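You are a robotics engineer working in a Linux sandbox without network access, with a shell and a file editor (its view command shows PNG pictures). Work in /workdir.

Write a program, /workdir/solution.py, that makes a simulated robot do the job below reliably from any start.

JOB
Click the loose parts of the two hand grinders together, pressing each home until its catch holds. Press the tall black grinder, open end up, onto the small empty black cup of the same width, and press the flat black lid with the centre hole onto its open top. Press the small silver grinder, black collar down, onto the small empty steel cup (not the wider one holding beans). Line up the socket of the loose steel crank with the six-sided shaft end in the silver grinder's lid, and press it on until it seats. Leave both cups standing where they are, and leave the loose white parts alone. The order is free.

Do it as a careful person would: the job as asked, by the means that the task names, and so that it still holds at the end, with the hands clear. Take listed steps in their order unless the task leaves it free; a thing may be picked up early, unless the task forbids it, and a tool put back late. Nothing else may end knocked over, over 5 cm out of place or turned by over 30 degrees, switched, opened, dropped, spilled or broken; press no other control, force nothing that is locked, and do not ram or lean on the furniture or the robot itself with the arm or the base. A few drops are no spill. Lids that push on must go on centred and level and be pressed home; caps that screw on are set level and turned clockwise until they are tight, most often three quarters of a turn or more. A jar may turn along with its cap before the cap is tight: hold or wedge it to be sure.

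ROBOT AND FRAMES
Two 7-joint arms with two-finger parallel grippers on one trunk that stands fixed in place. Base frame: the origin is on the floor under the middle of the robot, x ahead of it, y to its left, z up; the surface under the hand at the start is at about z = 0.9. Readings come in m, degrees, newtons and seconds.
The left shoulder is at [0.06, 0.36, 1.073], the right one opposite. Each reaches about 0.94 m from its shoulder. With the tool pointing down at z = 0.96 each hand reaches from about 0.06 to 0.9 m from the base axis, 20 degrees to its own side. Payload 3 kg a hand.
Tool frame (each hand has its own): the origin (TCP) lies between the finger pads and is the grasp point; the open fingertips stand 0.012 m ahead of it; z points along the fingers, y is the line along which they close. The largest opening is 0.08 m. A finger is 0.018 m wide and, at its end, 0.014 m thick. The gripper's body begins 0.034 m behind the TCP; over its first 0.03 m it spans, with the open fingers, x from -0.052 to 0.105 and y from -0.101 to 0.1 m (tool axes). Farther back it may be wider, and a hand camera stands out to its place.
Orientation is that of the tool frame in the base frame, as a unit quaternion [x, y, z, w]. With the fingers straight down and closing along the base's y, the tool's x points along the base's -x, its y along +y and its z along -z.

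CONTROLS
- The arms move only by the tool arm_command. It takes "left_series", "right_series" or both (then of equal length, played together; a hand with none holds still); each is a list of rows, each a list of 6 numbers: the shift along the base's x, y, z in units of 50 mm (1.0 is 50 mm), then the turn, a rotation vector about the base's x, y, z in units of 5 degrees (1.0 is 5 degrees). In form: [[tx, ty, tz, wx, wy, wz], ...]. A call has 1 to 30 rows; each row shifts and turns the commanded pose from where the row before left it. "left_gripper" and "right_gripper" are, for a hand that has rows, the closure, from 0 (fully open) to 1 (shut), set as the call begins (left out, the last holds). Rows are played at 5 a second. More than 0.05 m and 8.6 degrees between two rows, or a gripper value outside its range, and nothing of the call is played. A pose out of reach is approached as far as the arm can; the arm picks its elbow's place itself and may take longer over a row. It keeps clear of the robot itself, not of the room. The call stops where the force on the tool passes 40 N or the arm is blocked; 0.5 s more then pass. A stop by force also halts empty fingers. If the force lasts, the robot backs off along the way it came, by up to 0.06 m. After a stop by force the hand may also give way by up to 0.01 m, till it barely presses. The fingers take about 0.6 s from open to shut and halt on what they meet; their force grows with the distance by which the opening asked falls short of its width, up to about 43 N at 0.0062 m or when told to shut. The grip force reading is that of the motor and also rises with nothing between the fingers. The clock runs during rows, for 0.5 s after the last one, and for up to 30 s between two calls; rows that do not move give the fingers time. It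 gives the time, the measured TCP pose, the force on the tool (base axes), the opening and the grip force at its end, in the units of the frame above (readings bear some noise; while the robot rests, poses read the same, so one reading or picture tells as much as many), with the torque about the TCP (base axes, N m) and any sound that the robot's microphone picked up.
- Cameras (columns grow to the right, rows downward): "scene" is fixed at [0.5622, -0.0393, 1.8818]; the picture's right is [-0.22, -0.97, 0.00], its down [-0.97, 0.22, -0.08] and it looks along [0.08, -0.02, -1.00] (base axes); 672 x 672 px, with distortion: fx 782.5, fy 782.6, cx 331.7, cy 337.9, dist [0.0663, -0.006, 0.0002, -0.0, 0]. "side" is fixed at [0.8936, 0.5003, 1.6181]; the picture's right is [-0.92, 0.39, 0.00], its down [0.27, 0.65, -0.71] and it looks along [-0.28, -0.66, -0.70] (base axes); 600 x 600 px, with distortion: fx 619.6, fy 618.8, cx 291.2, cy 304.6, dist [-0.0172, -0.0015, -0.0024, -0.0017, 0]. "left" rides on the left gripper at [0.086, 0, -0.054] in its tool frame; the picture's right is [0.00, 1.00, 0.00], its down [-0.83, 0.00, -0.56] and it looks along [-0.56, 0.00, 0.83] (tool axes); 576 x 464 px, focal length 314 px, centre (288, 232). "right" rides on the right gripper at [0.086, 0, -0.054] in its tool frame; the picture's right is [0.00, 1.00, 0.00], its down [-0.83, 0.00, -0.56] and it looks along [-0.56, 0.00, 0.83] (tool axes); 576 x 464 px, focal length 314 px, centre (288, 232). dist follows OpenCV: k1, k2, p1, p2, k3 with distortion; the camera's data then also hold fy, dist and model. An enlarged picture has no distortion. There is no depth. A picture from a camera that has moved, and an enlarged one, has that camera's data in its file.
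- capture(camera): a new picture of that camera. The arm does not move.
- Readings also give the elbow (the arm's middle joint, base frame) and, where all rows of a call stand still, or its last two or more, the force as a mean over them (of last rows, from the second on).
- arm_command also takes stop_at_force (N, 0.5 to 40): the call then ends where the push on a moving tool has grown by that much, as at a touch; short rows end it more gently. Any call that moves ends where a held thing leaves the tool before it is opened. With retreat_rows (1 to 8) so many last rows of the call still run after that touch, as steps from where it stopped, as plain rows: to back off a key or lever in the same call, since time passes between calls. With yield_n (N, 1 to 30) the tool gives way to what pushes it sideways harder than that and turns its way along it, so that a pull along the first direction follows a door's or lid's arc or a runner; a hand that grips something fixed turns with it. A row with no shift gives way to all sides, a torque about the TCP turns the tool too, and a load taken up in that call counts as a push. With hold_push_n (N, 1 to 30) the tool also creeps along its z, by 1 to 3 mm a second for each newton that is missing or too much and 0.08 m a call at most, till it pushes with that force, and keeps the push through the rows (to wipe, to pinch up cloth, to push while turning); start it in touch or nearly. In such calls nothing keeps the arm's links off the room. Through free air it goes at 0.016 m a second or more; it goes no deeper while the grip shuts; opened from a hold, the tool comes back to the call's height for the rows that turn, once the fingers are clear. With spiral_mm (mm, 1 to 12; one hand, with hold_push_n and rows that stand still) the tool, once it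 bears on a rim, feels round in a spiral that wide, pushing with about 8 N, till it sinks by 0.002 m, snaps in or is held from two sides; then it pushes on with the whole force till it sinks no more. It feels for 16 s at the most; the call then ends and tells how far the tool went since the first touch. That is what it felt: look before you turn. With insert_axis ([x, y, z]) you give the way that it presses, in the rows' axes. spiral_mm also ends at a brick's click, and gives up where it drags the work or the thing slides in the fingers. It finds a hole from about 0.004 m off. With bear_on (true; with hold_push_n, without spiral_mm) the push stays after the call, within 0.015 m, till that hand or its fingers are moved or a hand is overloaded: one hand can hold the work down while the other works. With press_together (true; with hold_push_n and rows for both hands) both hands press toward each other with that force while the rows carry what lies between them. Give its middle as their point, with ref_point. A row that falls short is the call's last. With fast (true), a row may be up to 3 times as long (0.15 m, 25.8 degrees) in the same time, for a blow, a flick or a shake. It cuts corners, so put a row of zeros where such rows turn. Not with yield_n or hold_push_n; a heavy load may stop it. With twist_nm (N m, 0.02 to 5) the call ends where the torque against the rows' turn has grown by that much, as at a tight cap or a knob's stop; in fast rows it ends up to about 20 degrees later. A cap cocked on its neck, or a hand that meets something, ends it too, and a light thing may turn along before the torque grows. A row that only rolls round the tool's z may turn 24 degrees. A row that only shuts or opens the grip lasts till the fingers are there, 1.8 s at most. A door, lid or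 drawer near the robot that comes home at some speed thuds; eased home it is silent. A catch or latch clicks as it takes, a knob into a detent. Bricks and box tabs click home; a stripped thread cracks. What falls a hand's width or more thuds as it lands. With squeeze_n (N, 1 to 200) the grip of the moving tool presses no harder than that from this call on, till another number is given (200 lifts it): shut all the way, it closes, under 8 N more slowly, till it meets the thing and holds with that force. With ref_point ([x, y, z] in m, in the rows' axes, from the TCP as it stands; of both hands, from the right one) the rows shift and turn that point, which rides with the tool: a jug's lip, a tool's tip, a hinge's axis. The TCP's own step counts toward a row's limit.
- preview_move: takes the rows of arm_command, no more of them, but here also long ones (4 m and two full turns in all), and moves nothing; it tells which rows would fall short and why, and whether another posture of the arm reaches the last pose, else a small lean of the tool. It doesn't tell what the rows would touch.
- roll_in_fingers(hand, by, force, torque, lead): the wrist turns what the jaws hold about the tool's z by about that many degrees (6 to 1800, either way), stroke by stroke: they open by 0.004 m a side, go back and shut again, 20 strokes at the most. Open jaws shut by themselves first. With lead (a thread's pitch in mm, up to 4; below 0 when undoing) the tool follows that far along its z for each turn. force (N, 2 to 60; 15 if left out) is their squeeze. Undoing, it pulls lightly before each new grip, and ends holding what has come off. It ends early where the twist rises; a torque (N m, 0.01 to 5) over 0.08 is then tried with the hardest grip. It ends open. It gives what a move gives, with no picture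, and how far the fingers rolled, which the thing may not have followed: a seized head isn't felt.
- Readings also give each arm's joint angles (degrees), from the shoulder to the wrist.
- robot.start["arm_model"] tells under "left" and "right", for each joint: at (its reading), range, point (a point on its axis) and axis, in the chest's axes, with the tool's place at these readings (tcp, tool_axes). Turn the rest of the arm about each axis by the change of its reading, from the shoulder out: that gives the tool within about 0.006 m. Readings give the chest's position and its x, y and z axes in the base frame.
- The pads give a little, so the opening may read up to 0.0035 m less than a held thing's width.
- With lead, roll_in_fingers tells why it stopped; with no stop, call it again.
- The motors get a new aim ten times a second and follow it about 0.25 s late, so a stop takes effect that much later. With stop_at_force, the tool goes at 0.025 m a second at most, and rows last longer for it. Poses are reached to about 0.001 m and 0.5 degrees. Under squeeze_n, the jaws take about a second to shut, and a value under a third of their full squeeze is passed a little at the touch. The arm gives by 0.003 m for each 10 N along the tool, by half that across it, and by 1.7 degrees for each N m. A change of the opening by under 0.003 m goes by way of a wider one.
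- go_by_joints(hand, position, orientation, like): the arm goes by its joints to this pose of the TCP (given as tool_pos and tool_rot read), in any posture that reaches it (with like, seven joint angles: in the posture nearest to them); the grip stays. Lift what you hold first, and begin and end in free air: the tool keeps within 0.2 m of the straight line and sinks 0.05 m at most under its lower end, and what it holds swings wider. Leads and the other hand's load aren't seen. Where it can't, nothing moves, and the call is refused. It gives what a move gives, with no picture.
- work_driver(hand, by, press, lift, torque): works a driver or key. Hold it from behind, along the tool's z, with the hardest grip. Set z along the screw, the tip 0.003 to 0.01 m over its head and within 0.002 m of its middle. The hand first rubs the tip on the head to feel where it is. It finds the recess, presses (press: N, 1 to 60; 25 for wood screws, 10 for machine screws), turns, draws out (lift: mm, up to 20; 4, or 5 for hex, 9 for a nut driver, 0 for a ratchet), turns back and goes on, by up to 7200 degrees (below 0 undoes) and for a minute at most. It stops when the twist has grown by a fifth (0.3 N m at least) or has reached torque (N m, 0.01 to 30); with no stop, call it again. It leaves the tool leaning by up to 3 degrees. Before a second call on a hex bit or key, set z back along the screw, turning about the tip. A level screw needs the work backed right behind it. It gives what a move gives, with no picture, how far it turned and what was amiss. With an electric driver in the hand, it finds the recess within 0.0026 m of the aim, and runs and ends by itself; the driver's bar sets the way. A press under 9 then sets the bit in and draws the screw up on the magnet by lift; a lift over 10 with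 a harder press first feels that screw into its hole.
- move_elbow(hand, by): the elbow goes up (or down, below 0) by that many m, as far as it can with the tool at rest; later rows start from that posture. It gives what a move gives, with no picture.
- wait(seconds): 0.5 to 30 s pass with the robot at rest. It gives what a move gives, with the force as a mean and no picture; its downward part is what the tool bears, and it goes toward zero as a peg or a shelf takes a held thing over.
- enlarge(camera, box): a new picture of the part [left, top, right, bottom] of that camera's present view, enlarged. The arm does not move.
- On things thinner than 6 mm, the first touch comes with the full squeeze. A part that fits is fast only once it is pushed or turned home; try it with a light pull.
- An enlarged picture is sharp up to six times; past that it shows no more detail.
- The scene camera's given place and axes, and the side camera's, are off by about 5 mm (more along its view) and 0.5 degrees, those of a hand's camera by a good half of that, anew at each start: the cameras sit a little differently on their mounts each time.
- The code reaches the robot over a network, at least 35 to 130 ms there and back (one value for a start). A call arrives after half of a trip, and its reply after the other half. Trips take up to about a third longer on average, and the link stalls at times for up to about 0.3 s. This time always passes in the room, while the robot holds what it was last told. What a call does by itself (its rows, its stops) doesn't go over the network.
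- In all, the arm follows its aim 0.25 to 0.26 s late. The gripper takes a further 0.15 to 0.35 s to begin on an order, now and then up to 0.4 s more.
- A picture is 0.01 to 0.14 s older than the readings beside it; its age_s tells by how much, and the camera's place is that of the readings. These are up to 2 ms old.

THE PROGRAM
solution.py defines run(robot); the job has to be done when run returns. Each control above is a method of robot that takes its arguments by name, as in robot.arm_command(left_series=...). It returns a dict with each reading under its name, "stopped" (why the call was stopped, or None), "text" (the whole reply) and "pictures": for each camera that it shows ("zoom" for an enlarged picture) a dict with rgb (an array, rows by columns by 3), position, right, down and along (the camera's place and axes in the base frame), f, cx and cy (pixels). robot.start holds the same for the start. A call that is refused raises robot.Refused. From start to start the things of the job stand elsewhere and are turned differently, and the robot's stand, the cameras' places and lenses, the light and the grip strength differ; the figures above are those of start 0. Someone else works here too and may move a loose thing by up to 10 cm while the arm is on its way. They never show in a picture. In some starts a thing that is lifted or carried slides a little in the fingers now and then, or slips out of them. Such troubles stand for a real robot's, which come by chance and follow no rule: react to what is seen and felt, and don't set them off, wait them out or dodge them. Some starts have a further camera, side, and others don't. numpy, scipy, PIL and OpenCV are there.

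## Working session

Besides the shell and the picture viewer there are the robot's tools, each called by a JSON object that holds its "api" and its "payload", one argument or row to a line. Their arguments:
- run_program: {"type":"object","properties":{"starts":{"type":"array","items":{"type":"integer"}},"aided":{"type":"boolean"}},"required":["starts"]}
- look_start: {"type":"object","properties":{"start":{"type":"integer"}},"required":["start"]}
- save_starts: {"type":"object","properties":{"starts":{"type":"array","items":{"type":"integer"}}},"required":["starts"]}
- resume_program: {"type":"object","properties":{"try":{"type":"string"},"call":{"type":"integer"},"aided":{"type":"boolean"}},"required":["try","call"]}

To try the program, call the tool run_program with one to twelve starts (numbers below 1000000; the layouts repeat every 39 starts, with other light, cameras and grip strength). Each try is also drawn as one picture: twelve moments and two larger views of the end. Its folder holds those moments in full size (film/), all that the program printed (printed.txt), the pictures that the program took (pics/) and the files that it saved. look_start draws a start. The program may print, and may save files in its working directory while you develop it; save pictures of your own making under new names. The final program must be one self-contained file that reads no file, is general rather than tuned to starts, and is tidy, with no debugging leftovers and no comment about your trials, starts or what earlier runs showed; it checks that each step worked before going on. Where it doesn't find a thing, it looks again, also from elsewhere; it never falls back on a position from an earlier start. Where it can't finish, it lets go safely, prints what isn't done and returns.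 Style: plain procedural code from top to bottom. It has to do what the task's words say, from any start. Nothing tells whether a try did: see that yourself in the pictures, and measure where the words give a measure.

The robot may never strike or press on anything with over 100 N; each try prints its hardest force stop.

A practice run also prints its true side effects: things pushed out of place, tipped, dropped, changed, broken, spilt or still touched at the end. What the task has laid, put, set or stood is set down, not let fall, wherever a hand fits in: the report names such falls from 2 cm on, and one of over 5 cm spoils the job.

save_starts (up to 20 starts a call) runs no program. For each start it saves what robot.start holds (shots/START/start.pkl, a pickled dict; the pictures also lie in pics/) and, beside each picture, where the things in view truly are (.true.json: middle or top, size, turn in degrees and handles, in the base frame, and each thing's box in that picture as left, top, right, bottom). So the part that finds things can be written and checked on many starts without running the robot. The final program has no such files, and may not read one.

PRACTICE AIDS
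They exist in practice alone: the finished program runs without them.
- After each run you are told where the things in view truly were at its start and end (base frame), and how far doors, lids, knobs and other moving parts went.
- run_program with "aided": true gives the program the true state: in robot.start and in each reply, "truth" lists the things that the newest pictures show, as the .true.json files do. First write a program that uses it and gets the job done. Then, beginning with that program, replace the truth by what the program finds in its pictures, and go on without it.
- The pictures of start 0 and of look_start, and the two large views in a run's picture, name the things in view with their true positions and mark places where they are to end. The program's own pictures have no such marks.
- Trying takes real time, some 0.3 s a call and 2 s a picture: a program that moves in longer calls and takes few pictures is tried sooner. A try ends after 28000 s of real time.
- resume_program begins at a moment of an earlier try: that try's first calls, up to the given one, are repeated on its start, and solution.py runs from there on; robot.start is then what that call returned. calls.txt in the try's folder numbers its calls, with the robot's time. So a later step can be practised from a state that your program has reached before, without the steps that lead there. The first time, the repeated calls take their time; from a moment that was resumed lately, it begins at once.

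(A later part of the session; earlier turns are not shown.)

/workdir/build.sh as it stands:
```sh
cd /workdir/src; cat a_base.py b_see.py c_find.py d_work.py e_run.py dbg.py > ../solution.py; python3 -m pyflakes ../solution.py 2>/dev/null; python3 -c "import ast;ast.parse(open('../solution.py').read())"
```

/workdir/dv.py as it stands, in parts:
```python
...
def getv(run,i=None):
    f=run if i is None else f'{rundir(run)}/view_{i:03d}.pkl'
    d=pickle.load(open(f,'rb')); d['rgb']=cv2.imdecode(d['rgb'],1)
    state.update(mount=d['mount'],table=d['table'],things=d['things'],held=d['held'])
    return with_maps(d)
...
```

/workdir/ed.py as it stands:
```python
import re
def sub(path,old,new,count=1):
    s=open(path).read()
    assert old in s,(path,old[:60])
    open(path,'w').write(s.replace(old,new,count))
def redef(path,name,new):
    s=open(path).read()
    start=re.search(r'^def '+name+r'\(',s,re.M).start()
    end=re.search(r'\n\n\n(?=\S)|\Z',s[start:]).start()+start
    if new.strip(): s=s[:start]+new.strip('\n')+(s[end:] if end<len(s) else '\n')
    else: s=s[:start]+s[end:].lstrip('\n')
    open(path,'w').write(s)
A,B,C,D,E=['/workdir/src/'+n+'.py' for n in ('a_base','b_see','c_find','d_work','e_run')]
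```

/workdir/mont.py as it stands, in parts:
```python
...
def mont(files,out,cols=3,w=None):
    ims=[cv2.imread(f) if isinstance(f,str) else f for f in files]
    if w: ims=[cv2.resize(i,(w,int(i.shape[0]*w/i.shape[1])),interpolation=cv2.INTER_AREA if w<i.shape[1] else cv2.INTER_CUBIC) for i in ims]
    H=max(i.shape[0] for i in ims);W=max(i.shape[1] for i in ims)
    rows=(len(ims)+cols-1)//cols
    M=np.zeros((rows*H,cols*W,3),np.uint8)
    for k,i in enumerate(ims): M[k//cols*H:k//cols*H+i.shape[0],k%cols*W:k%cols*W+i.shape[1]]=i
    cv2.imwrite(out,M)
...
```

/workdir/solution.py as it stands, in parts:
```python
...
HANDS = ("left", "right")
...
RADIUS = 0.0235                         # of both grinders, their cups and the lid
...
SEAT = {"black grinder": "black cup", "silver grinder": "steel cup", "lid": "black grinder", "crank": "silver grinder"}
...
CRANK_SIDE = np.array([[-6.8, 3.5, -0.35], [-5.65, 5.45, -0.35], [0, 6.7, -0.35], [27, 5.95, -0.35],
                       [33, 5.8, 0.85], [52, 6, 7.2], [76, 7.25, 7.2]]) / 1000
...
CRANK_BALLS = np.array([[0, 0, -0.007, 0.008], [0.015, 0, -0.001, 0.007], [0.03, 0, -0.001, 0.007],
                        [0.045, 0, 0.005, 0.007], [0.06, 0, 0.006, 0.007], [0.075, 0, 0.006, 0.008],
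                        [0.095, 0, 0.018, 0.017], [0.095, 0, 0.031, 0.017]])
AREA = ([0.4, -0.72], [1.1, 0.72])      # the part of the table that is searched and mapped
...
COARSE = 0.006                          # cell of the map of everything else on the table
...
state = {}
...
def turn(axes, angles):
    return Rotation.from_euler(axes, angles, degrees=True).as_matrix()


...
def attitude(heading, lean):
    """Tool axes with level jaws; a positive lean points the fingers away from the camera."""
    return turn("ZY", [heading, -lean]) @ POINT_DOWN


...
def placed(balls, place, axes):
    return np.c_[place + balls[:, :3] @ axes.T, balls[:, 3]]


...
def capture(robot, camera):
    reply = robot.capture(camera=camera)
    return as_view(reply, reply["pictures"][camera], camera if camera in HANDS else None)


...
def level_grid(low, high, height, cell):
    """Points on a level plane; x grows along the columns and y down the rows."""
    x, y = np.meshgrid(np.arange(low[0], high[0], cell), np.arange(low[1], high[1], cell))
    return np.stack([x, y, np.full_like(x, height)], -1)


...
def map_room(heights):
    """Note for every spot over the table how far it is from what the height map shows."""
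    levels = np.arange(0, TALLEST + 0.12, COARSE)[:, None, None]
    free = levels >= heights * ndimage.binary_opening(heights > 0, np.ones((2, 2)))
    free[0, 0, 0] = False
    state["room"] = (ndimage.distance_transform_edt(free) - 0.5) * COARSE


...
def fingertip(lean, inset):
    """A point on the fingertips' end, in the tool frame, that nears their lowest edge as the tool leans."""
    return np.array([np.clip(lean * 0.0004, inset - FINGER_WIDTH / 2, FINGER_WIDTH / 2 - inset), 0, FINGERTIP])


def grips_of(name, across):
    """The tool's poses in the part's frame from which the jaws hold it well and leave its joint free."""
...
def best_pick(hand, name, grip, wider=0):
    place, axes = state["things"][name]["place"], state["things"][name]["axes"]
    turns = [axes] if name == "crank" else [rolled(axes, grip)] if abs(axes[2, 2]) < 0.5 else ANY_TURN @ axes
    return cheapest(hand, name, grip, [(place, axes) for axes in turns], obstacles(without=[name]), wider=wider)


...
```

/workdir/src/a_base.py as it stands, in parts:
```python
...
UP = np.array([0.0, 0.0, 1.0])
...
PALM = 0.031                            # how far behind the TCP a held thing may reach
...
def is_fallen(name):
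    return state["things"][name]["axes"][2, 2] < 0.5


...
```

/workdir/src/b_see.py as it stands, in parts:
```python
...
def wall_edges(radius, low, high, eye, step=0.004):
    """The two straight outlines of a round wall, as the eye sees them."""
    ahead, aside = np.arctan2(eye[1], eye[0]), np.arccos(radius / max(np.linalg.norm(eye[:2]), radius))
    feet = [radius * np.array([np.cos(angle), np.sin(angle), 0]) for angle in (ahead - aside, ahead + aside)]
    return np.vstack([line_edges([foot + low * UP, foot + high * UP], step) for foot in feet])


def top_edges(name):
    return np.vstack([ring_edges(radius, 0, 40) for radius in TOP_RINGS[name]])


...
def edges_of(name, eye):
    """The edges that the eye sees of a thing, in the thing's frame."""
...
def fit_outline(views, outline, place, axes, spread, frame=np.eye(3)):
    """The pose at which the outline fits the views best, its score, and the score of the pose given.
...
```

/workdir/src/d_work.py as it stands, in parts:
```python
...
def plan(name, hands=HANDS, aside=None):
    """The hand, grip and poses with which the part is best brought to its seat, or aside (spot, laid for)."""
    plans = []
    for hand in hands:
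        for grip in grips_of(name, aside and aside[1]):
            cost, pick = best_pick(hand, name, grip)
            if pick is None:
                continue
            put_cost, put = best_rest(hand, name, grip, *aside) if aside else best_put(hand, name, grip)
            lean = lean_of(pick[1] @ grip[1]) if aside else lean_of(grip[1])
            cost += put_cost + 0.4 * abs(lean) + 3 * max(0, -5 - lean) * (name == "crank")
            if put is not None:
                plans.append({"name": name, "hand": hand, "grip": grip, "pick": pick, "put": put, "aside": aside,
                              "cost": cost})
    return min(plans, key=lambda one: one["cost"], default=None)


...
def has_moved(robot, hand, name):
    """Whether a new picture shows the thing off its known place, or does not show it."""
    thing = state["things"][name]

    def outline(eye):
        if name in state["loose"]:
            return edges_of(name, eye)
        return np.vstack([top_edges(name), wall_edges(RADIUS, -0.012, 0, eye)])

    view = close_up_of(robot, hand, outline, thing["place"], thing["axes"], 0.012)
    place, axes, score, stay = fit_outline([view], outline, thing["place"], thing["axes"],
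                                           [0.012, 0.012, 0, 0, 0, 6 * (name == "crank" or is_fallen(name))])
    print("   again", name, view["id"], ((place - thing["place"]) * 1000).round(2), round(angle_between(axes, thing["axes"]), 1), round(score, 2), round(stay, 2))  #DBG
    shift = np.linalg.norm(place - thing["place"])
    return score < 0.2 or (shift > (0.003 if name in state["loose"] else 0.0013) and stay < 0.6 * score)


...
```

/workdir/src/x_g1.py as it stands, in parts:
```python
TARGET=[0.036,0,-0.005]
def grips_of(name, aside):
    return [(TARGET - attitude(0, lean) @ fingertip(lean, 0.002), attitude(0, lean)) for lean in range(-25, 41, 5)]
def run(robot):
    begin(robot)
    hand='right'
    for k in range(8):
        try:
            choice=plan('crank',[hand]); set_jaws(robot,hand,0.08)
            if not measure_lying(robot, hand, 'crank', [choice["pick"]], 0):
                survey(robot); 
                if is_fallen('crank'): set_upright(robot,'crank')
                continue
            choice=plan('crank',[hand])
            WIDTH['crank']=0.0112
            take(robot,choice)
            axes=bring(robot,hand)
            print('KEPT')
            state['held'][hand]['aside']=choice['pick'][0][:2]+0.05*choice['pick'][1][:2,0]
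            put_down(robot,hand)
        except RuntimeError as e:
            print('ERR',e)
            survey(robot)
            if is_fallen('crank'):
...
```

```bash
cd /workdir && cat > hem.py <<'EOF'
import sys,time,numpy as np
import importlib.util
spec=importlib.util.spec_from_file_location('s','/workdir/solution.py'); s=importlib.util.module_from_spec(spec); spec.loader.exec_module(s)
globals().update({k:v for k,v in vars(s).items() if not k.startswith('__')})
def base():
    shape=level_grid(*AREA,0,COARSE).shape[:2]
    state.update(table=0.9,things={},loose=set(SEAT),held=dict.fromkeys(HANDS),unreached=[],setbacks=0,random=np.random.default_rng(0))
    map_room(np.zeros(shape))
def arm_grips(xs,leans,heads=(0,)):
    return [(np.array([x,0,np.interp(x,CRANK_SIDE[:,0],CRANK_SIDE[:,2])-0.0055])-attitude(h,l)@fingertip(l,0.002),attitude(h,l)) for x in xs for l in leans for h in heads]
if __name__=='__main__':
  base()
  for top in (0.052,0.136,0.161):
    print('top',top,' .=head grip  a=arm grip  r=reverse arm grip  #=none')
    c=np.array([0.56,-0.177,0.9152]); A_=turn('ZY',[90,11.4])
    for dx in np.arange(0.13,0.025,-0.01):
        row=''
        for dy in np.arange(0.2,-0.13,-0.01):
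            state['things']={'crank':{'place':c,'axes':A_},'steel cup':{'place':np.array([c[0]+dx,c[1]+dy,0.9+top]),'axes':np.eye(3)}}
            b=placed(CRANK_BALLS,c,A_)
            if (np.linalg.norm(b[:,:2]-state['things']['steel cup']['place'][:2],axis=1)-b[:,3]).min()<RADIUS+0.003: row+=' '; continue
            ok=lambda gs:any(best_pick(h,'crank',g)[1] is not None for h in HANDS for g in gs)
            row+='.' if ok(grips_of('crank',None)) else 'a' if ok(arm_grips([0.058],range(10,41,10))) else 'r' if ok(arm_grips([0.058],range(-40,-9,10),[180])) else '#'
        print(f'{dx:.2f}',row)
EOF
python3 hem.py
```

```text
top 0.052  .=head grip  a=arm grip  r=reverse arm grip  #=none
0.13 .................................
0.12 .................................
0.11 ...................aa............
0.10 ...................aaa...........
0.09 ..................#aaa...........
0.08 ..................#aaa...........
0.07 ..................#aaa...........
0.06 ..................#aaa...........
0.05 ..................#aaaa..........
0.04 .........    ....##aaaaa.........
0.03 .......               aa.........
top 0.136  .=head grip  a=arm grip  r=reverse arm grip  #=none
0.13 .................................
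0.12 .................................
0.11 ...................aa............
0.10 ..................#aaa...........
0.09 ..................#aaa...........
0.08 ..................##aa...........
0.07 ..................##aa...........
0.06 ..................##aa...........
0.05 ..................##aaa..........
0.04 .........    ....###arrr.........
0.03 .......               rrrrra.....
top 0.161  .=head grip  a=arm grip  r=reverse arm grip  #=none
0.13 .................................
0.12 .................................
0.11 ...................aa............
0.10 ..................#aaa...........
0.09 ..................#aaa...........
0.08 ..................##aa...........
0.07 ..................##aa...........
0.06 ..................##aa...........
0.05 ..................##aaa..........
0.04 .........    ....####rrr.........
0.03 .......               rrrrra.....
```

```bash
cd /workdir && sed -i "s/arm_grips(\[0.058\],range(10,41,10))/arm_grips([0.065],range(0,21,5))/; s/arm_grips(\[0.058\],range(-40,-9,10),\[180\])/arm_grips([0.065],range(-20,1,5),[180])/" hem.py && python3 hem.py
```

```text
top 0.052  .=head grip  a=arm grip  r=reverse arm grip  #=none
0.13 .................................
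0.12 .................................
0.11 ...................aa............
0.10 ...................aaa...........
0.09 ..................aaaa...........
0.08 ..................aaaa...........
0.07 ..................aaaa...........
0.06 ..................aaaa...........
0.05 ..................aaaaa..........
0.04 .........    ....#aaaaaa.........
0.03 .......               aa.........
top 0.136  .=head grip  a=arm grip  r=reverse arm grip  #=none
0.13 .................................
0.12 .................................
0.11 ...................aa............
0.10 ..................aaaa...........
0.09 ..................aaaa...........
0.08 ..................aaaa...........
0.07 ..................aaaa...........
0.06 ..................aaaa...........
0.05 ..................aaaaa..........
0.04 .........    ....#aarrrr.........
0.03 .......               rrraaa.....
top 0.161  .=head grip  a=arm grip  r=reverse arm grip  #=none
0.13 .................................
0.12 .................................
0.11 ...................aa............
0.10 ..................aaaa...........
0.09 ..................aaaa...........
0.08 ..................aaaa...........
0.07 ..................aaaa...........
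0.06 ..................aaaa...........
0.05 ..................aaaaa..........
0.04 .........    ....#aarrrr.........
0.03 .......               rrraaa.....
```

```bash
cd /workdir && python3 - <<'EOF'
from ed import *
redef(D,'grips_of','''
def grips_of(name, aside):
    """The tool's poses in the part's frame from which the jaws hold it well and leave its joint free.

    A grinder that is to be laid down is held across. A crank that is only moved aside may be held by its arm.
    """
    if aside and aside[1]:
        return [(-depth * UP, attitude(0, lean)) for depth in (0.025, 0.045, 0.07)
                for lean in (-105, -90, -75, 75, 90, 105)]
    if "grinder" in name:
        leans = np.arange(50, 71, 5) if is_fallen(name) else np.arange(0, 51, 5)
        depths = np.minimum((PALM - RADIUS * np.sin(np.radians(leans))) / np.cos(np.radians(leans)), 0.027)
        return [(-depth * UP, attitude(0, lean)) for depth, lean in zip(depths, leans)]
    if is_fallen(name):
        return []
    if name == "lid":
        pinches = [([0, 0, -0.0068], lean) for lean in range(-45, 16, 5)]
    else:
        pinches = [([0.002, 0, -0.0055], lean) for lean in range(-25, 41, 5)]
        pinches += [([0.065, 0, 0.0022], lean) for lean in range(5, 21, 5) if aside]
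    return [(spot - attitude(0, lean) @ fingertip(lean, 0.002), attitude(0, lean)) for spot, lean in pinches]
''')
sub(D,'grips_of(name, aside and aside[1])','grips_of(name, aside)')
EOF
grep -n "grips_of" src/*.py | grep -v "^src/x_"; sh build.sh; ls src; sed -n 58,72p runs/052_start67/calls.txt; grep -n "capture" runs/052_start67/calls.txt | sed -n 20,40p | tr '\n' ';'
```

```text
src/d_work.py:10:def grips_of(name, aside):
src/d_work.py:112:        for grip in grips_of(name, aside):
a_base.py
b_see.py
c_find.py
d_work.py
dbg.py
e_run.py
x_aid.py
x_drop.py
x_g1.py
x_run1.py
x_t1.py
x_t10.py
x_t2.py
x_t3.py
x_t4.py
x_t5.py
x_t6.py
x_t7.py
x_t8.py
x_t9.py
58 174.9 s capture
59 181.4 s arm_command
60 181.6 s capture
61 184.7 s arm_command
62 184.8 s capture
63 190.9 s arm_command
64 196.5 s go_by_joints
65 197.9 s arm_command
66 200.2 s arm_command
67 200.3 s capture
68 203.4 s arm_command
69 203.5 s capture
70 210.0 s arm_command
71 210.3 s capture
72 213.4 s arm_command
73:73 213.5 s capture;260:260 624.7 s capture;261:261 624.9 s capture;264:264 629.5 s capture;266:266 632.7 s capture;268:268 639.4 s capture;270:270 642.6 s capture;274:274 652.9 s capture;277:277 657.7 s capture;279:279 664.3 s capture;281:281 667.5 s capture;290:290 723.6 s capture;291:291 723.9 s capture;294:294 727.8 s capture;296:296 731.0 s capture;298:298 737.9 s capture;300:300 740.9 s capture;305:305 756.3 s capture;307:307 759.5 s capture;309:309 766.2 s capture;312:312 770.8 s capture;
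```

```bash
cd /workdir && cat > src/x_t11.py <<'EOF'
old_begin=begin
def begin(robot):
    old_begin(robot)
    state['lens']={h:robot.capture(camera=h)['pictures'][h] for h in HANDS}
    for k in ('scene','side'):
        try: state['lens'][k]=robot.capture(camera=k)['pictures'][k]
        except robot.Refused: pass
    state['loose']=LOOSE
PATIENCE=5
EOF
sh build.sh; cat src/x_t11.py >> solution.py; echo "LOOSE={'crank'}" >> solution.py; sed -n 256,261p runs/052_start67/calls.txt; cat lg.sh
```

```text
256 614.8 s arm_command
257 616.9 s arm_command
258 623.5 s arm_command
259 624.6 s arm_command
260 624.7 s capture
261 624.9 s capture
# the non-motion lines of a run's print-out
grep -v '^[0-9.]* [lr] ' runs/$1/printed.txt | grep -v '^$' | grep -v '^   rim\|^SURVEY' | sed 's/array//; s/  */ /g; s/ grinder//; s/\[ /[/g' | cut -c1-${2:-150}
```

{"api": "resume_program", "payload": {
  "try": "052_start67",
  "call": 259
}}

```text
start 67: the program ran to its end; ended at 875 s after 116 calls; force stops 0; side effects: none; picture: runs/053_start67/film.png
truly, at the start (base frame, m): tall grinder catch cup middle [0.837, 0.027, 0.926], turned -160.0 degrees; tall coffee grinder middle [0.71, 0.01, 0.973], turned 90.0 degrees; small grinder catch cup middle [0.632, -0.097, 0.926], turned -100.0 degrees; small grinder hex drive middle [0.69, -0.25, 0.998], turned 90.0 degrees; small grinder lid middle [0.69, -0.25, 1.0], turned 90.0 degrees; small grinder crank handle middle [0.56, -0.131, 0.902], turned 90.0 degrees; small coffee grinder middle [0.69, -0.25, 0.961], turned 90.0 degrees; tall grinder shaft middle [0.71, 0.01, 0.957], turned to -0.0 degrees (shut 0.0, open 360.0); plunger middle [0.599, 0.455, 1.023], turned 110.0 degrees; small grinder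 crank knob middle [0.56, -0.08, 0.923], turned to -0.0 degrees (shut 0.0, open 360.0); tall grinder lid middle [0.67, 0.28, 0.906], turned 90.0 degrees; coffee press middle [0.59, 0.48, 0.986], turned 110.0 degrees; glass succulent planter middle [0.59, -0.56, 0.942], turned 90.0 degrees
truly, at the end (base frame, m): tall grinder catch cup middle [0.837, 0.027, 0.926], turned -160.0 degrees; tall coffee grinder middle [0.837, 0.027, 1.002], turned 90.0 degrees; small grinder catch cup middle [0.615, -0.188, 0.926], turned -111.0 degrees; small grinder hex drive middle [0.615, -0.188, 1.027], turned 102.0 degrees; plunger middle [0.599, 0.455, 1.023], turned 110.0 degrees; small grinder lid middle [0.615, -0.188, 1.03], turned 102.0 degrees; coffee press middle [0.59, 0.48, 0.986], turned 110.0 degrees; small coffee grinder middle [0.615, -0.188, 0.99], turned 102.0 degrees; small grinder crank handle middle [0.651, -0.156, 1.037], turned 41.0 degrees; small grinder crank knob middle [0.686, -0.125, 1.067], turned to 0.1 degrees (shut 0.0, open 360.0); glass succulent planter middle [0.59, -0.56, 0.942], turned 90.0 degrees
truly, parts that move: tall grinder shaft turns from 0 (shut) to 360 (open) degrees: -0 at the start, -0 to -0 on the way, -0 at the end; small grinder crank knob turns from 0 (shut) to 360 (open) degrees: -0 at the start, -0 to 0.1 on the way, 0.1 at the end; kitchen scale tare button slides from 0 (shut) to 2 (open) mm: -0 at the start, -0 to -0 on the way, -0 at the end; small grinder shaft turns from 0 (shut) to 360 (open) degrees: 0 at the start, 0 to 0 on the way, 0 at the end
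```

```bash
cd /workdir && sh lg.sh 053_start67; grep -n "squeeze" runs/053_start67/printed.txt | cut -c1-130; cat dv.py | head -30; cat mont.py
```

```text
 found lid [0.838 0.028 1.061] 0.41 0.69
 found silver [0.614 -0.186 1.036] 0.49 1.38
 cal right silver [614.6 -187.81 1035.94 23.22 -2.03 -2.24 3.6 5.24 -6.49 -0.06] 0.396
 lying crank 18 [560.03 -178.32 915.2 ] (np.float64(90.0), [-0.2, 0.0, 1.0]) 0.6 [0.6 0.6 0.59 0.3 0.3 0.27 0.26]
PLAN crank right 15 38 109 (([0.62, -0.34]), None)
 lying crank 20 [560.45 -178.45 914.57] (np.float64(90.3), [-0.2, 0.0, 1.0]) 0.69 [0.69 0.67 0.67]
 again crank 22 [-0.28 0.25 0. ] 0.0 0.72 0.52
 grip crank 23 tip [-0.43 0.41 1.84] turn [-0.2 -0.1 0. ] 0.38 0.13 []
 grip crank 24 tip [-1.06 0.31 0.14] turn [-0. 3. -0.2] 0.6 0.45 []
SLID
 grip crank 25 tip [-0.16 0.02 0.14] turn [0. 0.2 -0.1] 0.64 0.63 []
PLAN crank right 0 1 1 None
 top silver [614.77 -187.83 1035.02 23.32] 0.123
 shaft -18.0 0.78 []
 lying crank 28 [571.59 -340.67 913.44] (np.float64(0.4), [-0.2, -0.0, 1.0]) 0.63 [0.49 0.48 0.47]
 again crank 30 [0.74 -0.14 0. ] 0.0 0.64 0.42
 grip crank 31 tip [0.09 0.3 1.27] turn [0.2 0.7 0.1] 0.67 0.28 []
 grip crank 32 tip [-0.43 -0.09 0.19] turn [-0.1 0.6 -0. ] 0.7 0.63 []
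 again silver 33 [0.14 0.21 0. ] 0.0 0.76 0.57
FEEL crank [-0. -0. 0.] [-0.2 -0.3 7.7]
FEEL crank [0.1 0.1 0. ] [0.5 0.2 1.9]
PRESS 8 [616.8 -186.3 1048.5] 0
LEFT crank [0.7 0.4 1.9]
PRESS 12 [615.1 -187.6 1052.7] 1
HOME crank [0.3 0.2 1.7] True
the crank has clicked onto the silver
DONE crank
END set() 0 1 
1:628.0 l 0.3782 0.3596 1.2497 [-0.2  0.2 -0.1] F -0.4 -0.5 -0.6 T 0.05 -0.02 0.03 g 0.0795 e [0.  0.  0.1] J -18 -44 11 130 8 92 
7:651.1 r 0.3779 -0.3609 1.2512 [0.2 0.1 0.1] F 1.2 -0.5 -0.1 T -0.04 -0.01 0.0 g 0.0794 e [0. 0. 0.] J -34 -46 21 130 15 95 -18 E
35:746.1 r 0.5408 -0.1358 1.0438 [ 25.1   0.1 -15.2] F -0.2 1.0 0.0 T 0.08 -0.01 -0.02 g 0.0794 e [0.2 1.5 0.4] J -3 -8 28 136 7 3
40:761.9 r 0.5607 -0.1095 0.9603 [90.6 -0.  -3.4] F -0.3 -0.9 0.4 T 0.0 0.02 -0.02 g 0.0331 e [ 0.3 -0.3 -0.6] J -8 11 35 124 -5 4
48:773.7 r 0.5602 -0.1092 0.917 [90.6 -0.  -3.4] F -0.6 -1.0 0.5 T -0.01 0.0 0.01 g 0.0138 e [ 0.1 -0.1  0.5] J -10 17 36 126 -10 
61:796.3 r 0.6395 -0.3404 0.9146 [ 0.6 -0.  -6.4] F 0.5 0.2 1.1 T 0.01 -0.02 -0.02 g 0.0328 e [-0.1  0.2 -1.7] J -22 17 23 125 -12
64:800.3 r 0.6396 -0.3417 0.9344 [ 0.6 -0.  -6.4] F 0.9 0.3 -0.3 T -0.01 -0.03 -0.01 g 0.0802 e [ 0.  -0.7 -1.2] J -22 14 24 125 -
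75:822.1 r 0.5758 -0.3419 0.9651 [ 0.7 -0.2 11.3] F 0.0 -0.2 0.5 T -0.02 0.03 0.0 g 0.0325 e [ 0.6 -0.8  0.3] J -24 9 26 123 -4 61
82:832.7 r 0.5749 -0.3408 0.9205 [ 0.6 -0.2 11.3] F -0.4 0.5 0.5 T 0.03 -0.09 -0.02 g 0.0128 e [ 0.  -0.1  0.8] J -23 13 25 125 -7
100:855.7 r 0.6168 -0.1863 1.0486 [42.2  0.1 -0.3] F 0.4 0.5 0.2 T 0.02 -0.05 -0.03 g 0.0327 e [0.  0.  0.1] J -18 9 36 113 -6 60 
102:859.2 r 0.6166 -0.1868 1.0684 [42.2  0.1 -0.3] F -0.2 0.0 -0.7 T -0.03 -0.03 -0.01 g 0.0001 e [-0.1 -0.3 -0.1] J -18 7 36 111 
# loads the current sources into this namespace for offline work
import sys, glob, pickle, json, os
for _f in ('a_base','b_see','c_find','d_work'):
    if os.path.exists(f'/workdir/src/{_f}.py'): exec(''.join(l for l in open(f'/workdir/src/{_f}.py') if '#DBG' not in l or 'state["found"]' in l or (os.environ.get('V') and ('print' in l or 'slide =' in l))))
np.set_printoptions(precision=4,suppress=True,linewidth=200)
from mont import mont
def rundir(run): return f'/workdir/runs/{run}' if os.path.isdir(f'/workdir/runs/{run}') else glob.glob(f'/workdir/runs/{run}*')[0]
def getv(run,i=None):
    f=run if i is None else f'{rundir(run)}/view_{i:03d}.pkl'
    d=pickle.load(open(f,'rb')); d['rgb']=cv2.imdecode(d['rgb'],1)
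    state.update(mount=d['mount'],table=d['table'],things=d['things'],held=d['held'])
    return with_maps(d)
def tru(d,name):
    for t in d['truth'] or []:
        if t['name']==name: return t
def oview(d,O,U,V,ur,vr,s=12,tick=5):
    u=np.arange(ur[0]*s,ur[1]*s)/s/1000; v=np.arange(vr[1]*s,vr[0]*s,-1)/s/1000
    P=np.array(O)+u[None,:,None]*np.array(U)+v[:,None,None]*np.array(V)
    uv=project(d,P).astype(np.float32)
    im=cv2.remap(d['rgb'][:,:,::-1].copy(),uv[...,0],uv[...,1],cv2.INTER_CUBIC)
    for a in range(ur[0],ur[1]):
        if a%tick==0:
            cv2.putText(im,str(a),((a-ur[0])*s-8,12),0,.4,(255,0,0))
            for b in range(vr[0],vr[1]):
                if b%tick==0: cv2.circle(im,((a-ur[0])*s,(vr[1]-b)*s),1,(0,0,255),-1)
    for b in range(vr[0],vr[1]):
        if b%tick==0: cv2.putText(im,str(b),(0,(vr[1]-b)*s+4),0,.4,(255,0,0))
    return im
def draw(d,pts=(),pix=(),k=1):
    im=cv2.resize(d['rgb'][:,:,::-1].copy(),None,fx=k,fy=k,interpolation=cv2.INTER_CUBIC)
import sys, cv2, numpy as np
def mont(files,out,cols=3,w=None):
    ims=[cv2.imread(f) if isinstance(f,str) else f for f in files]
    if w: ims=[cv2.resize(i,(w,int(i.shape[0]*w/i.shape[1])),interpolation=cv2.INTER_AREA if w<i.shape[1] else cv2.INTER_CUBIC) for i in ims]
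    H=max(i.shape[0] for i in ims);W=max(i.shape[1] for i in ims)
    rows=(len(ims)+cols-1)//cols
    M=np.zeros((rows*H,cols*W,3),np.uint8)
    for k,i in enumerate(ims): M[k//cols*H:k//cols*H+i.shape[0],k%cols*W:k%cols*W+i.shape[1]]=i
    cv2.imwrite(out,M)
if __name__=='__main__':
    mont(sys.argv[4:],sys.argv[1],int(sys.argv[2]),int(sys.argv[3]) or None)
```

```bash
cd /workdir && ls runs/052_start93/pics | grep zoom.png | tr '\n' ' '; python3 - <<'EOF'
from dv import *
ims=[getv('053_start67',i)['rgb'][:,:,::-1].copy() for i in (22,23,25)]
mont(ims,'v/a.png',3,420)
EOF
grep -n "enlarge\|capture" runs/052_start93/calls.txt | awk '{printf "%s:%s:%s ",$1,$2,substr($4,1,1)}' | cut -c1-1500
```

```text
034_zoom.png 036_zoom.png 039_zoom.png 041_zoom.png 044_zoom.png 046_zoom.png 049_zoom.png 053_zoom.png 055_zoom.png 062_zoom.png 064_zoom.png 066_zoom.png 069_zoom.png 071_zoom.png 073_zoom.png 076_zoom.png 078_zoom.png 081_zoom.png 083_zoom.png 086_zoom.png 089_zoom.png 121_zoom.png 123_zoom.png 129_zoom.png 131_zoom.png 134_zoom.png 136_zoom.png 139_zoom.png 170_zoom.png 172_zoom.png 178_zoom.png 180_zoom.png 182_zoom.png 185_zoom.png 188_zoom.png 217_zoom.png 219_zoom.png 225_zoom.png 227_zoom.png 229_zoom.png 231_zoom.png 234_zoom.png 263_zoom.png 265_zoom.png 269_zoom.png 271_zoom.png 273_zoom.png 275_zoom.png 278_zoom.png 285_zoom.png 288_zoom.png 289_zoom.png 311_zoom.png 313_zoom.png 315_zoom.png 317_zoom.png 320_zoom.png 324_zoom.png 327_zoom.png 329_zoom.png 330_zoom.png 349_zoom.png 351_zoom.png 353_zoom.png 355_zoom.png 359_zoom.png 365_zoom.png 369_zoom.png 371_zoom.png 372_zoom.png 398_zoom.png 400_zoom.png 402_zoom.png 404_zoom.png 407_zoom.png 416_zoom.png 419_zoom.png 421_zoom.png 422_zoom.png 462_zoom.png 463_zoom.png 497_zoom.png 499_zoom.png 500_zoom.png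 534_zoom.png 535_zoom.png 566_zoom.png 567_zoom.png 606_zoom.png 608_zoom.png 641_zoom.png 643_zoom.png 647_zoom.png 649_zoom.png 651_zoom.png 653_zoom.png 656_zoom.png 660_zoom.png 663_zoom.png 664_zoom.png 3:3:5.9:c 4:4:6.1:c 7:7:9.8:c 9:9:13.0:c 11:11:19.5:c 13:13:22.7:c 17:17:32.4:c 19:19:35.5:c 21:21:42.1:c 23:23:45.2:c 26:26:71.4:e 28:28:74.9:e 30:30:78.8:e 32:32:82.6:e 34:34:86.0:e 36:36:90.1:e 38:38:94.5:e 41:41:103.7:e 43:43:106.2:e 48:48:152.0:e 50:50:155.4:e 52:52:159.2:e 54:54:163.1:e 56:56:166.5:e 58:58:170.5:e 60:60:174.8:e 62:62:178.4:e 64:64:185.3:e 66:66:190.8:e 68:68:195.8:e 71:71:200.9:e 75:75:215.2:c 76:76:215.3:c 79:79:219.5:c 81:81:222.6:c 83:83:229.2:c 85:85:232.3:c 89:89:242.1:c 91:91:245.2:c 93:93:251.8:c 95:95:254.9:c 98:98:278.7:e 100:100:281.2:e 105:105:324.2:e 107:107:331.1:e 109:109:337.1:e 111:111:342.5:e 114:114:347.9:e 117:117:355.9:c 118:118:356.0:c 121:121:360.1:c 123:123:363.3:c 125:125:369.8:c 127:127:373.0:c 131:131:382.7:c 133:133:386.0:c 135:135:392.5:c 137:137:395.7:c 141:141:423.4:e 143:143:427.3:e 148:148:464.8:e 150:150:471.5:e 152:152:476.6:e 154:154:481.4:e 157:157:486.5:e 160:160:494.3:c 161:161:494.5:c 164:164:498.6:c 166:166:501.7:c 168:168:508.3:c 170:170:511.4:c 175:175:526.9:c 177:177:530.0:c 179:179:536.7:c 181:181:539.8:c 184:184:561.4:e 186:186:564.0:e 191:191:607.1:e 193:193:613.9:e 195:195:619.3:e 197:197:624.2:e 200:200:629.2:e 203:203:637.1:c 204:204:637.3:c 207:207:641.4:c 209:209:644.3:c 211:211:650.9:c 213:213:654.0:c 217:217:664.0:c 219:219:667.1:c 221:221:673.8:c 223:223:677.0:c 227:227:705.0:e 229:229:707.6:e 232:232:740.4:e 234:234:747.2:e 236:236:753.1:e 238:238:758.0:e 241:241:763.5:e 247:247:772.5:e 250:250:778.
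```

View /workdir/v/a.png

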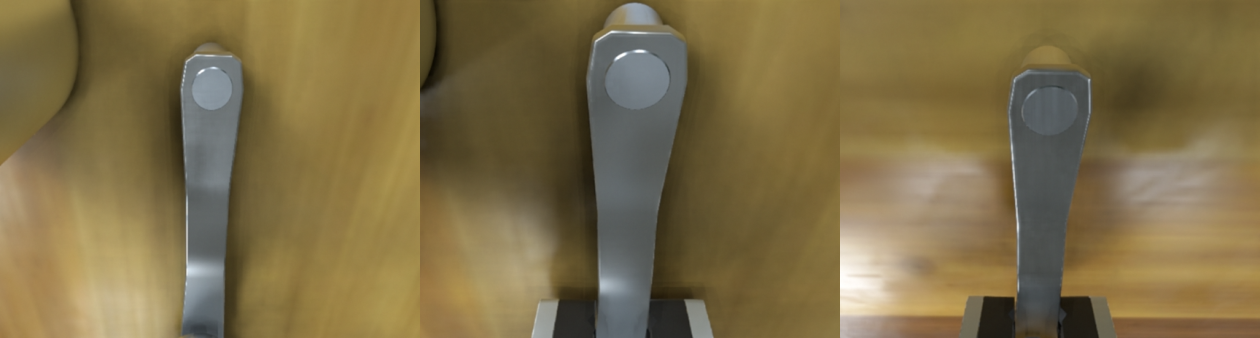

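```bash
cd /workdir && python3 mont.py v/a.png 4 320 runs/052_start93/pics/{089,139,188,234,278,086,083,081}_zoom.png; cat runs/052_start93/pics/089_zoom.json | tr -d ' \n' | cut -c1-600
```

```text
{"position":[0.6941,0.0814,1.0158],"right":[0.7443,0.668,-0.0022],"down":[0.0724,-0.0774,0.9943],"along":[0.664,-0.7402,-0.106],"f":415.5,"cx":285.0,"cy":306.8,"age_s":0.026}
```

View /workdir/v/a.png

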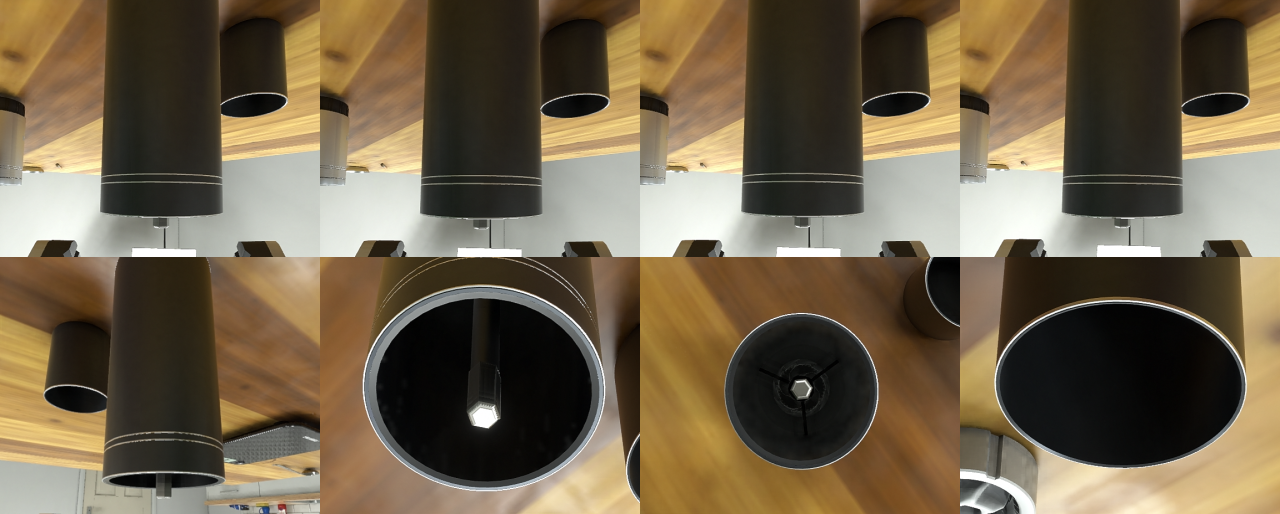

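```bash
cd /workdir && sh build.sh
```

```text
(no output)
```

{"api": "run_program", "payload": {
  "starts": [93]
}}

```text
start 93: the program ran to its end; ended at 899 s after 401 calls; force stops 0; side effects: none; picture: runs/054_start93/film.png
truly, at the start (base frame, m): tall grinder catch cup middle [0.856, 0.002, 0.926], turned 98.0 degrees; tall coffee grinder middle [0.76, 0.01, 0.973], turned 90.0 degrees; small grinder catch cup middle [0.629, -0.011, 0.926], turned 89.0 degrees; small grinder hex drive middle [0.74, -0.25, 0.998], turned 90.0 degrees; small grinder lid middle [0.74, -0.25, 1.0], turned 90.0 degrees; plunger middle [0.649, 0.455, 1.023], turned 110.0 degrees; small coffee grinder middle [0.74, -0.25, 0.961], turned 90.0 degrees; small grinder crank handle middle [0.61, -0.131, 0.902], turned 90.0 degrees; small grinder crank knob middle [0.61, -0.08, 0.923], turned to -0.0 degrees (shut 0.0, open 360.0); tall grinder lid middle [0.72, 0.28, 0.906], turned 90.0 degrees; coffee press middle [0.64, 0.48, 0.986], turned 110.0 degrees; tall grinder shaft middle [0.76, 0.01, 0.957], turned to -0.0 degrees (shut 0.0, open 360.0)
truly, at the end (base frame, m): tall grinder catch cup middle [0.856, 0.003, 0.926], turned 98.0 degrees; tall coffee grinder middle [0.856, 0.003, 1.002], turned 42.0 degrees; small grinder catch cup middle [0.629, -0.01, 0.926], turned 90.0 degrees; small grinder hex drive middle [0.629, -0.01, 1.027], turned 90.0 degrees; plunger middle [0.649, 0.455, 1.023], turned 110.0 degrees; coffee press middle [0.64, 0.48, 0.986], turned 110.0 degrees
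truly, parts that move: small grinder crank knob turns from 0 (shut) to 360 (open) degrees: -0 at the start, -0 to 0.2 on the way, 0.2 at the end; tall grinder shaft turns from 0 (shut) to 360 (open) degrees: -0 at the start, -0 to -0 on the way, 0 at the end; kitchen scale tare button slides from 0 (shut) to 2 (open) mm: -0 at the start, -0 to -0 on the way, -0 at the end; tall grinder burr spring slides from 0 (shut) to 2 (open) mm: 0 at the start, 0 to 0 on the way, 0 at the end
```

```bash
cd /workdir; sh lg.sh 054_start93 130
```

```text
 found black cup [0.858 0.004 0.952] 0.38 0.13
 found steel cup [0.628 -0.01 0.952] 0.45 0.55
 found lid [0.72 0.284 0.913] 0.51 0.62
 found silver [0.742 -0.248 1.006] 0.48 1.44
 found black [0.762 0.012 1.022] 0.46 0.15
 cal right steel cup [629.03 -11.06 951.95 23.33 -2.39 -1.75 -0.36 1.88 0. 0.17] 0.261
 lying crank 18 [610.25 -178.23 914.8 ] (np.float64(90.1), [-0.2, 0.0, 1.0]) 0.65 [0.63 0.63 0.62 0.3 0.3 0.29 0.25]
PLAN black left 50 21 69 None
 cal left steel cup [629.07 -11.03 951.63 23.4 -2.44 0.85 4.15 2.19 -1.8 -0.42] 0.426
 top black cup [856.24 1.88 951.34 23.71] 0.12
 top black [760.07 10.07 1022.23 23.65] 0.285
 again black 31 [2.75 -4.3 0. ] 0.0 0.34 0.17
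setback: the black has moved
ERR the black has moved
 found black cup [0.856 0.004 0.952] 0.46 0.12
 found steel cup [0.63 -0.01 0.952] 0.5 0.54
 found lid [0.72 0.282 0.913] 0.43 0.62
 found silver [0.74 -0.248 1.005] 0.43 1.46
 found black [0.76 0.012 1.022] 0.41 0.13
 lying crank 42 [610.15 -178.21 915.02] (np.float64(90.1), [-0.2, 0.0, 1.0]) 0.64 [0.62 0.62 0.61 0.31 0.31 0.28 0.27]
PLAN black left 50 22 71 None
 top black cup [856.06 1.86 951.82 23.63] 0.19
 top black [760.03 9.98 1021.86 23.69] 0.171
 again black 48 [1.79 -5.03 0. ] 0.0 0.35 0.17
setback: the black has moved
ERR the black has moved
 found black cup [0.856 0.004 0.952] 0.46 0.12
 found steel cup [0.628 -0.01 0.952] 0.5 0.54
 found lid [0.72 0.282 0.913] 0.41 0.59
 found silver [0.74 -0.248 1.005] 0.43 1.46
 found black [0.76 0.01 1.022] 0.41 0.13
 lying crank 59 [610.25 -178.49 915.09] (np.float64(90.1), [-0.2, 0.0, 1.0]) 0.59 [0.58 0.58 0.3 0.3 0.29 0.27 0.26]
PLAN black right 50 23 74 None
 top black cup [856.06 2.07 952.08 23.61] 0.105
 top black [759.85 10.01 1022.43 23.62] 0.045
 again black 65 [0.97 0.51 0. ] 0.0 0.51 0.32
 grip black 66 tip [0.05 -0.14 0.11] turn [-0. 0.1 -0.1] 0.76 0.7 []
 grip black 67 tip [-0.08 -0.02 -0.02] turn [-0. 0.1 0. ] 0.81 0.79 []
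 again black cup 68 [-0.21 -0.54 0. ] 0.0 0.05 0.02
 top black cup [855.64 2. 951.98 23.56] 0.226
 grip black 71 tip [0.38 -0.09 -0.21] turn [-0. -0.3 0. ] 0.79 0.63 []
SLID
FEEL black [-0. -0. 0.] [-0. 0.2 1.5]
PRESS 12 [855.7 2.3 1032.3] 1
LEFT black [-0.4 0.1 0.6]
the black has clicked onto the black cup
DONE black
PLAN lid left -35 45 51 None
 top black [855.53 2.54 1052.27 23.61] 0.12
 top lid [720.05 279.93 912.26 23.28] 0.305
 again lid 76 [0.12 0.37 0. ] 0.0 0.67 0.45
 grip lid 77 tip [-0.37 0.19 0.06] turn [-0.1 0.2 0. ] 0.67 0.31 []
setback: the lid slipped out of the fingers
ERR the lid slipped out of the fingers
 found steel cup [0.63 -0.01 0.952] 0.51 0.54
 found lid [0.772 0.174 0.913] 0.4 0.68
 found silver [0.74 -0.248 1.006] 0.44 1.48
 found black [0.856 0.004 1.051] 0.51 0.15
 lying crank 88 [610.25 -178.24 915.16] (np.float64(90.1), [-0.2, 0.0, 1.0]) 0.7 [0.69 0.69 0.38 0.38 0.37 0.32 0.32]
PLAN lid left -35 45 52 None
 top black [855.62 2.58 1052.48 23.59] 0.072
 top lid [772.28 171.88 912.19 23.31] 0.159
 again lid 94 [0.1 0.13 0. ] 0.0 0.71 0.64
 grip lid 95 tip [-0.32 0.11 0.11] turn [0. -0.2 0. ] 0.76 0.38 []
 grip lid 96 tip [0.05 0.02 0.03] turn [-0. -0.3 -0. ] 0.73 0.72 []
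 again black 97 [-0.54 0.34 0. ] 0.0 0.35 0.21
FEEL lid [-0. -0. 0.] [-0.1 -0.6 0.4]
PRESS 8 [855. 1.8 1068.1] 0
LEFT lid [0.3 -1. 0.7]
PRESS 12 [856.3 2.5 1076.4] 1
HOME lid [0.2 0. 0.4] True
the lid has clicked onto the black
DONE lid
PLAN silver right 0 2 6 None
 top steel cup [629.1 -11.08 951.96 23.31] 0.121
 top silver [740.24 -250.02 1005.44 23.34] 0.057
 again silver 102 [0.06 0.27 0. ] 0.0 0.67 0.49
 grip silver 103 tip [-0.19 -0.31 0.42] turn [-0.2 0.2 -0.2] 0.62 0.44 []
 grip silver 104 tip [0.01 -0.23 0.11] turn [-0.1 -0. 0.1] 0.7 0.66 []
 grip silver 105 tip [0.03 -0.18 0.11] turn [-0.1 -0. 0.1] 0.66 0.63 []
 again steel cup 106 [-0.21 -0.05 0. ] 0.0 0.47 0.33
FEEL silver [-0. -0. 0.] [-0. -0. 15.5]
FEEL silver [-0. 0.1 0. ] [0.4 -0.4 15.6]
FEEL silver [-0.3 0.3 0. ] [0.4 -0.4 15.6]
FEEL silver [-0.3 0.4 0. ] [0.4 -0.7 15.5]
FEEL silver [-0.3 0.4 0. ] [-0.3 1.1 -0.2]
PRESS 12 [627.9 -10.5 1007.9] 1
LEFT silver [-0.4 1.4 -0.2]
the silver has clicked onto the steel cup
DONE silver
PLAN crank right 0 5 5 None
 top silver [628.41 -10.43 1035.92 23.19] 0.221
 shaft 29.1 0.64 []
 lying crank 109 [610.11 -178.44 915.33] (np.float64(90.2), [-0.2, 0.0, 1.0]) 0.66 [0.66 0.65 0.65]
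 again crank 111 [-0.16 0.34 0. ] 0.1 0.68 0.5
 grip crank 112 tip [0.15 0.1 -0.03] turn [0.1 -0.1 0. ] 0.65 0.56 []
 grip crank 113 tip [-0.46 -0.04 -0.46] turn [0.2 3.4 -0. ] 0.58 0.4 []
SLID
 grip crank 114 tip [0.11 0.03 -0.45] turn [0.1 1.4 0.1] 0.55 0.53 []
 again silver 115 [0.1 -0.14 0. ] 0.0 0.71 0.58
FEEL crank [-0. -0. 0.] [-0.3 0.1 8.6]
FEEL crank [0.1 -0.1 0. ] [0.9 -0.2 2.6]
PRESS 8 [629. -10.6 1048.7] 0
LEFT crank [0.8 -0.1 2.6]
PRESS 12 [629.9 -11.4 1052.5] 1
HOME crank [1.7 -0.9 0.9] True
the crank has clicked onto the silver
DONE crank
END set() 3 4 
```

```bash
cd /workdir && cat > t12.py <<'EOF'
from dv import *
import re
for run in sorted(glob.glob('runs/054*')+glob.glob('runs/044*')+glob.glob('runs/043*')):
    for l in open(run+'/printed.txt'):
        m=re.match(r'\s+again (black grinder|silver grinder|lid|crank) (\d+) ',l)
        if not m: continue
        name,i=m[1],int(m[2])
        try: d=getv(f'{run}/view_{i:03d}.pkl')
        except Exception as e: continue
        if name not in d['rest']['loose']: continue
        th=d['things'][name]; out=[]
        for z in (0,0.0015):
            p,a,sc,st=fit_outline([d],lambda e:edges_of(name,e),th['place'],th['axes'],[0.012,0.012,z,0,0,6*(name=='crank' or is_fallen(name))])
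            out.append((np.linalg.norm((p-th['place'])[:2])*1000,(p-th['place'])[2]*1000,sc,st))
        if max(o[0] for o in out)>1.2 or min(o[2] for o in out)<0.4: print(run[5:],name,i,np.round(out,2).tolist())
EOF
python3 t12.py
```

```text
043_start56 black grinder 31 [[0.83, 0.0, 0.56, 0.4], [1.26, -1.12, 0.59, 0.4]]
043_start88 black grinder 31 [[0.8, 0.0, 0.65, 0.44], [1.42, -1.02, 0.68, 0.44]]
043_start90 lid 40 [[0.93, 0.0, 0.64, 0.17], [1.33, 0.5, 0.68, 0.17]]
043_start92 crank 948 [[1.3, 0.0, 0.75, 0.4], [0.78, -0.77, 0.76, 0.4]]
044_start20 black grinder 24 [[0.53, 0.0, 0.52, 0.42], [1.39, -1.6, 0.66, 0.42]]
044_start21 lid 66 [[1.19, 0.0, 0.69, 0.18], [1.7, 0.4, 0.72, 0.18]]
044_start27 crank 91 [[1.36, 0.0, 0.64, 0.29], [0.21, -0.88, 0.68, 0.29]]
054_start93 black grinder 31 [[5.1, 0.0, 0.34, 0.17], [2.1, 0.32, 0.5, 0.17]]
054_start93 black grinder 48 [[5.34, 0.0, 0.35, 0.17], [2.93, 0.34, 0.48, 0.17]]
054_start93 black grinder 65 [[1.1, 0.0, 0.51, 0.32], [1.36, -0.09, 0.52, 0.32]]
```

```bash
cd /workdir && python3 - <<'EOF'
from ed import *
sub(D,'''    thing = state["things"][name]

    def outline(eye):
        if name in state["loose"]:
            return edges_of(name, eye)
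        return np.vstack([top_edges(name), wall_edges(RADIUS, -0.012, 0, eye)])
''','''    thing, loose = state["things"][name], name in state["loose"]

    def outline(eye):
        return edges_of(name, eye) if loose else np.vstack([top_edges(name), wall_edges(RADIUS, -0.012, 0, eye)])
''')
sub(D,'''    place, axes, score, stay = fit_outline([view], outline, thing["place"], thing["axes"],
                                           [0.012, 0.012, 0, 0, 0, 6 * (name == "crank" or is_fallen(name))])
''','''    spread = [0.012, 0.012, 0.0015 * loose, 0, 0, 6 * (name == "crank" or is_fallen(name))]
    place, axes, score, stay = fit_outline([view], outline, thing["place"], thing["axes"], spread)
''')
sub(D,'''    shift = np.linalg.norm(place - thing["place"])
    return score < 0.2 or (shift > (0.003 if name in state["loose"] else 0.0013) and stay < 0.6 * score)''','''    shift = np.linalg.norm((place - thing["place"])[:2])
    return score < 0.2 or (shift > (0.004 if loose else 0.0013) and stay < 0.6 * score)''')
EOF
python3 mont.py v/a.png 4 320 runs/052_start93/pics/{398,400,407,416,419,421,422,462,497,534,566,606,641,643,660,663}_zoom.png; sed -n '/^36[0-9] /,/^40[0-9] /p' runs/052_start93/calls.txt | head -50 | tr '\n' ';'
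```

```text
360 986.6 s enlarge;361 992.5 s arm_command;362 992.6 s enlarge;363 998.2 s arm_command;364 1000.2 s arm_command;365 1000.3 s enlarge;366 1003.4 s arm_command;367 1004.5 s arm_command;368 1005.9 s arm_command;369 1007.3 s arm_command;370 1008.7 s arm_command;371 1010.1 s arm_command;372 1011.9 s arm_command;373 1012.0 s enlarge;374 1014.3 s arm_command;375 1018.9 s arm_command;376 1019.0 s enlarge;377 1023.3 s arm_command;378 1023.4 s enlarge;379 1024.3 s enlarge;380 1026.5 s arm_command;381 1027.9 s arm_command;382 1029.3 s arm_command;383 1030.7 s arm_command;384 1032.1 s arm_command;385 1033.5 s arm_command;386 1034.9 s arm_command;387 1036.7 s arm_command;388 1038.4 s arm_command;389 1039.6 s arm_command;390 1040.8 s arm_command;391 1042.2 s arm_command;392 1044.0 s arm_command;393 1045.2 s arm_command;394 1046.4 s arm_command;395 1047.8 s arm_command;396 1049.2 s arm_command;397 1050.6 s arm_command;398 1052.0 s arm_command;399 1053.4 s arm_command;400 1054.8 s arm_command;
```

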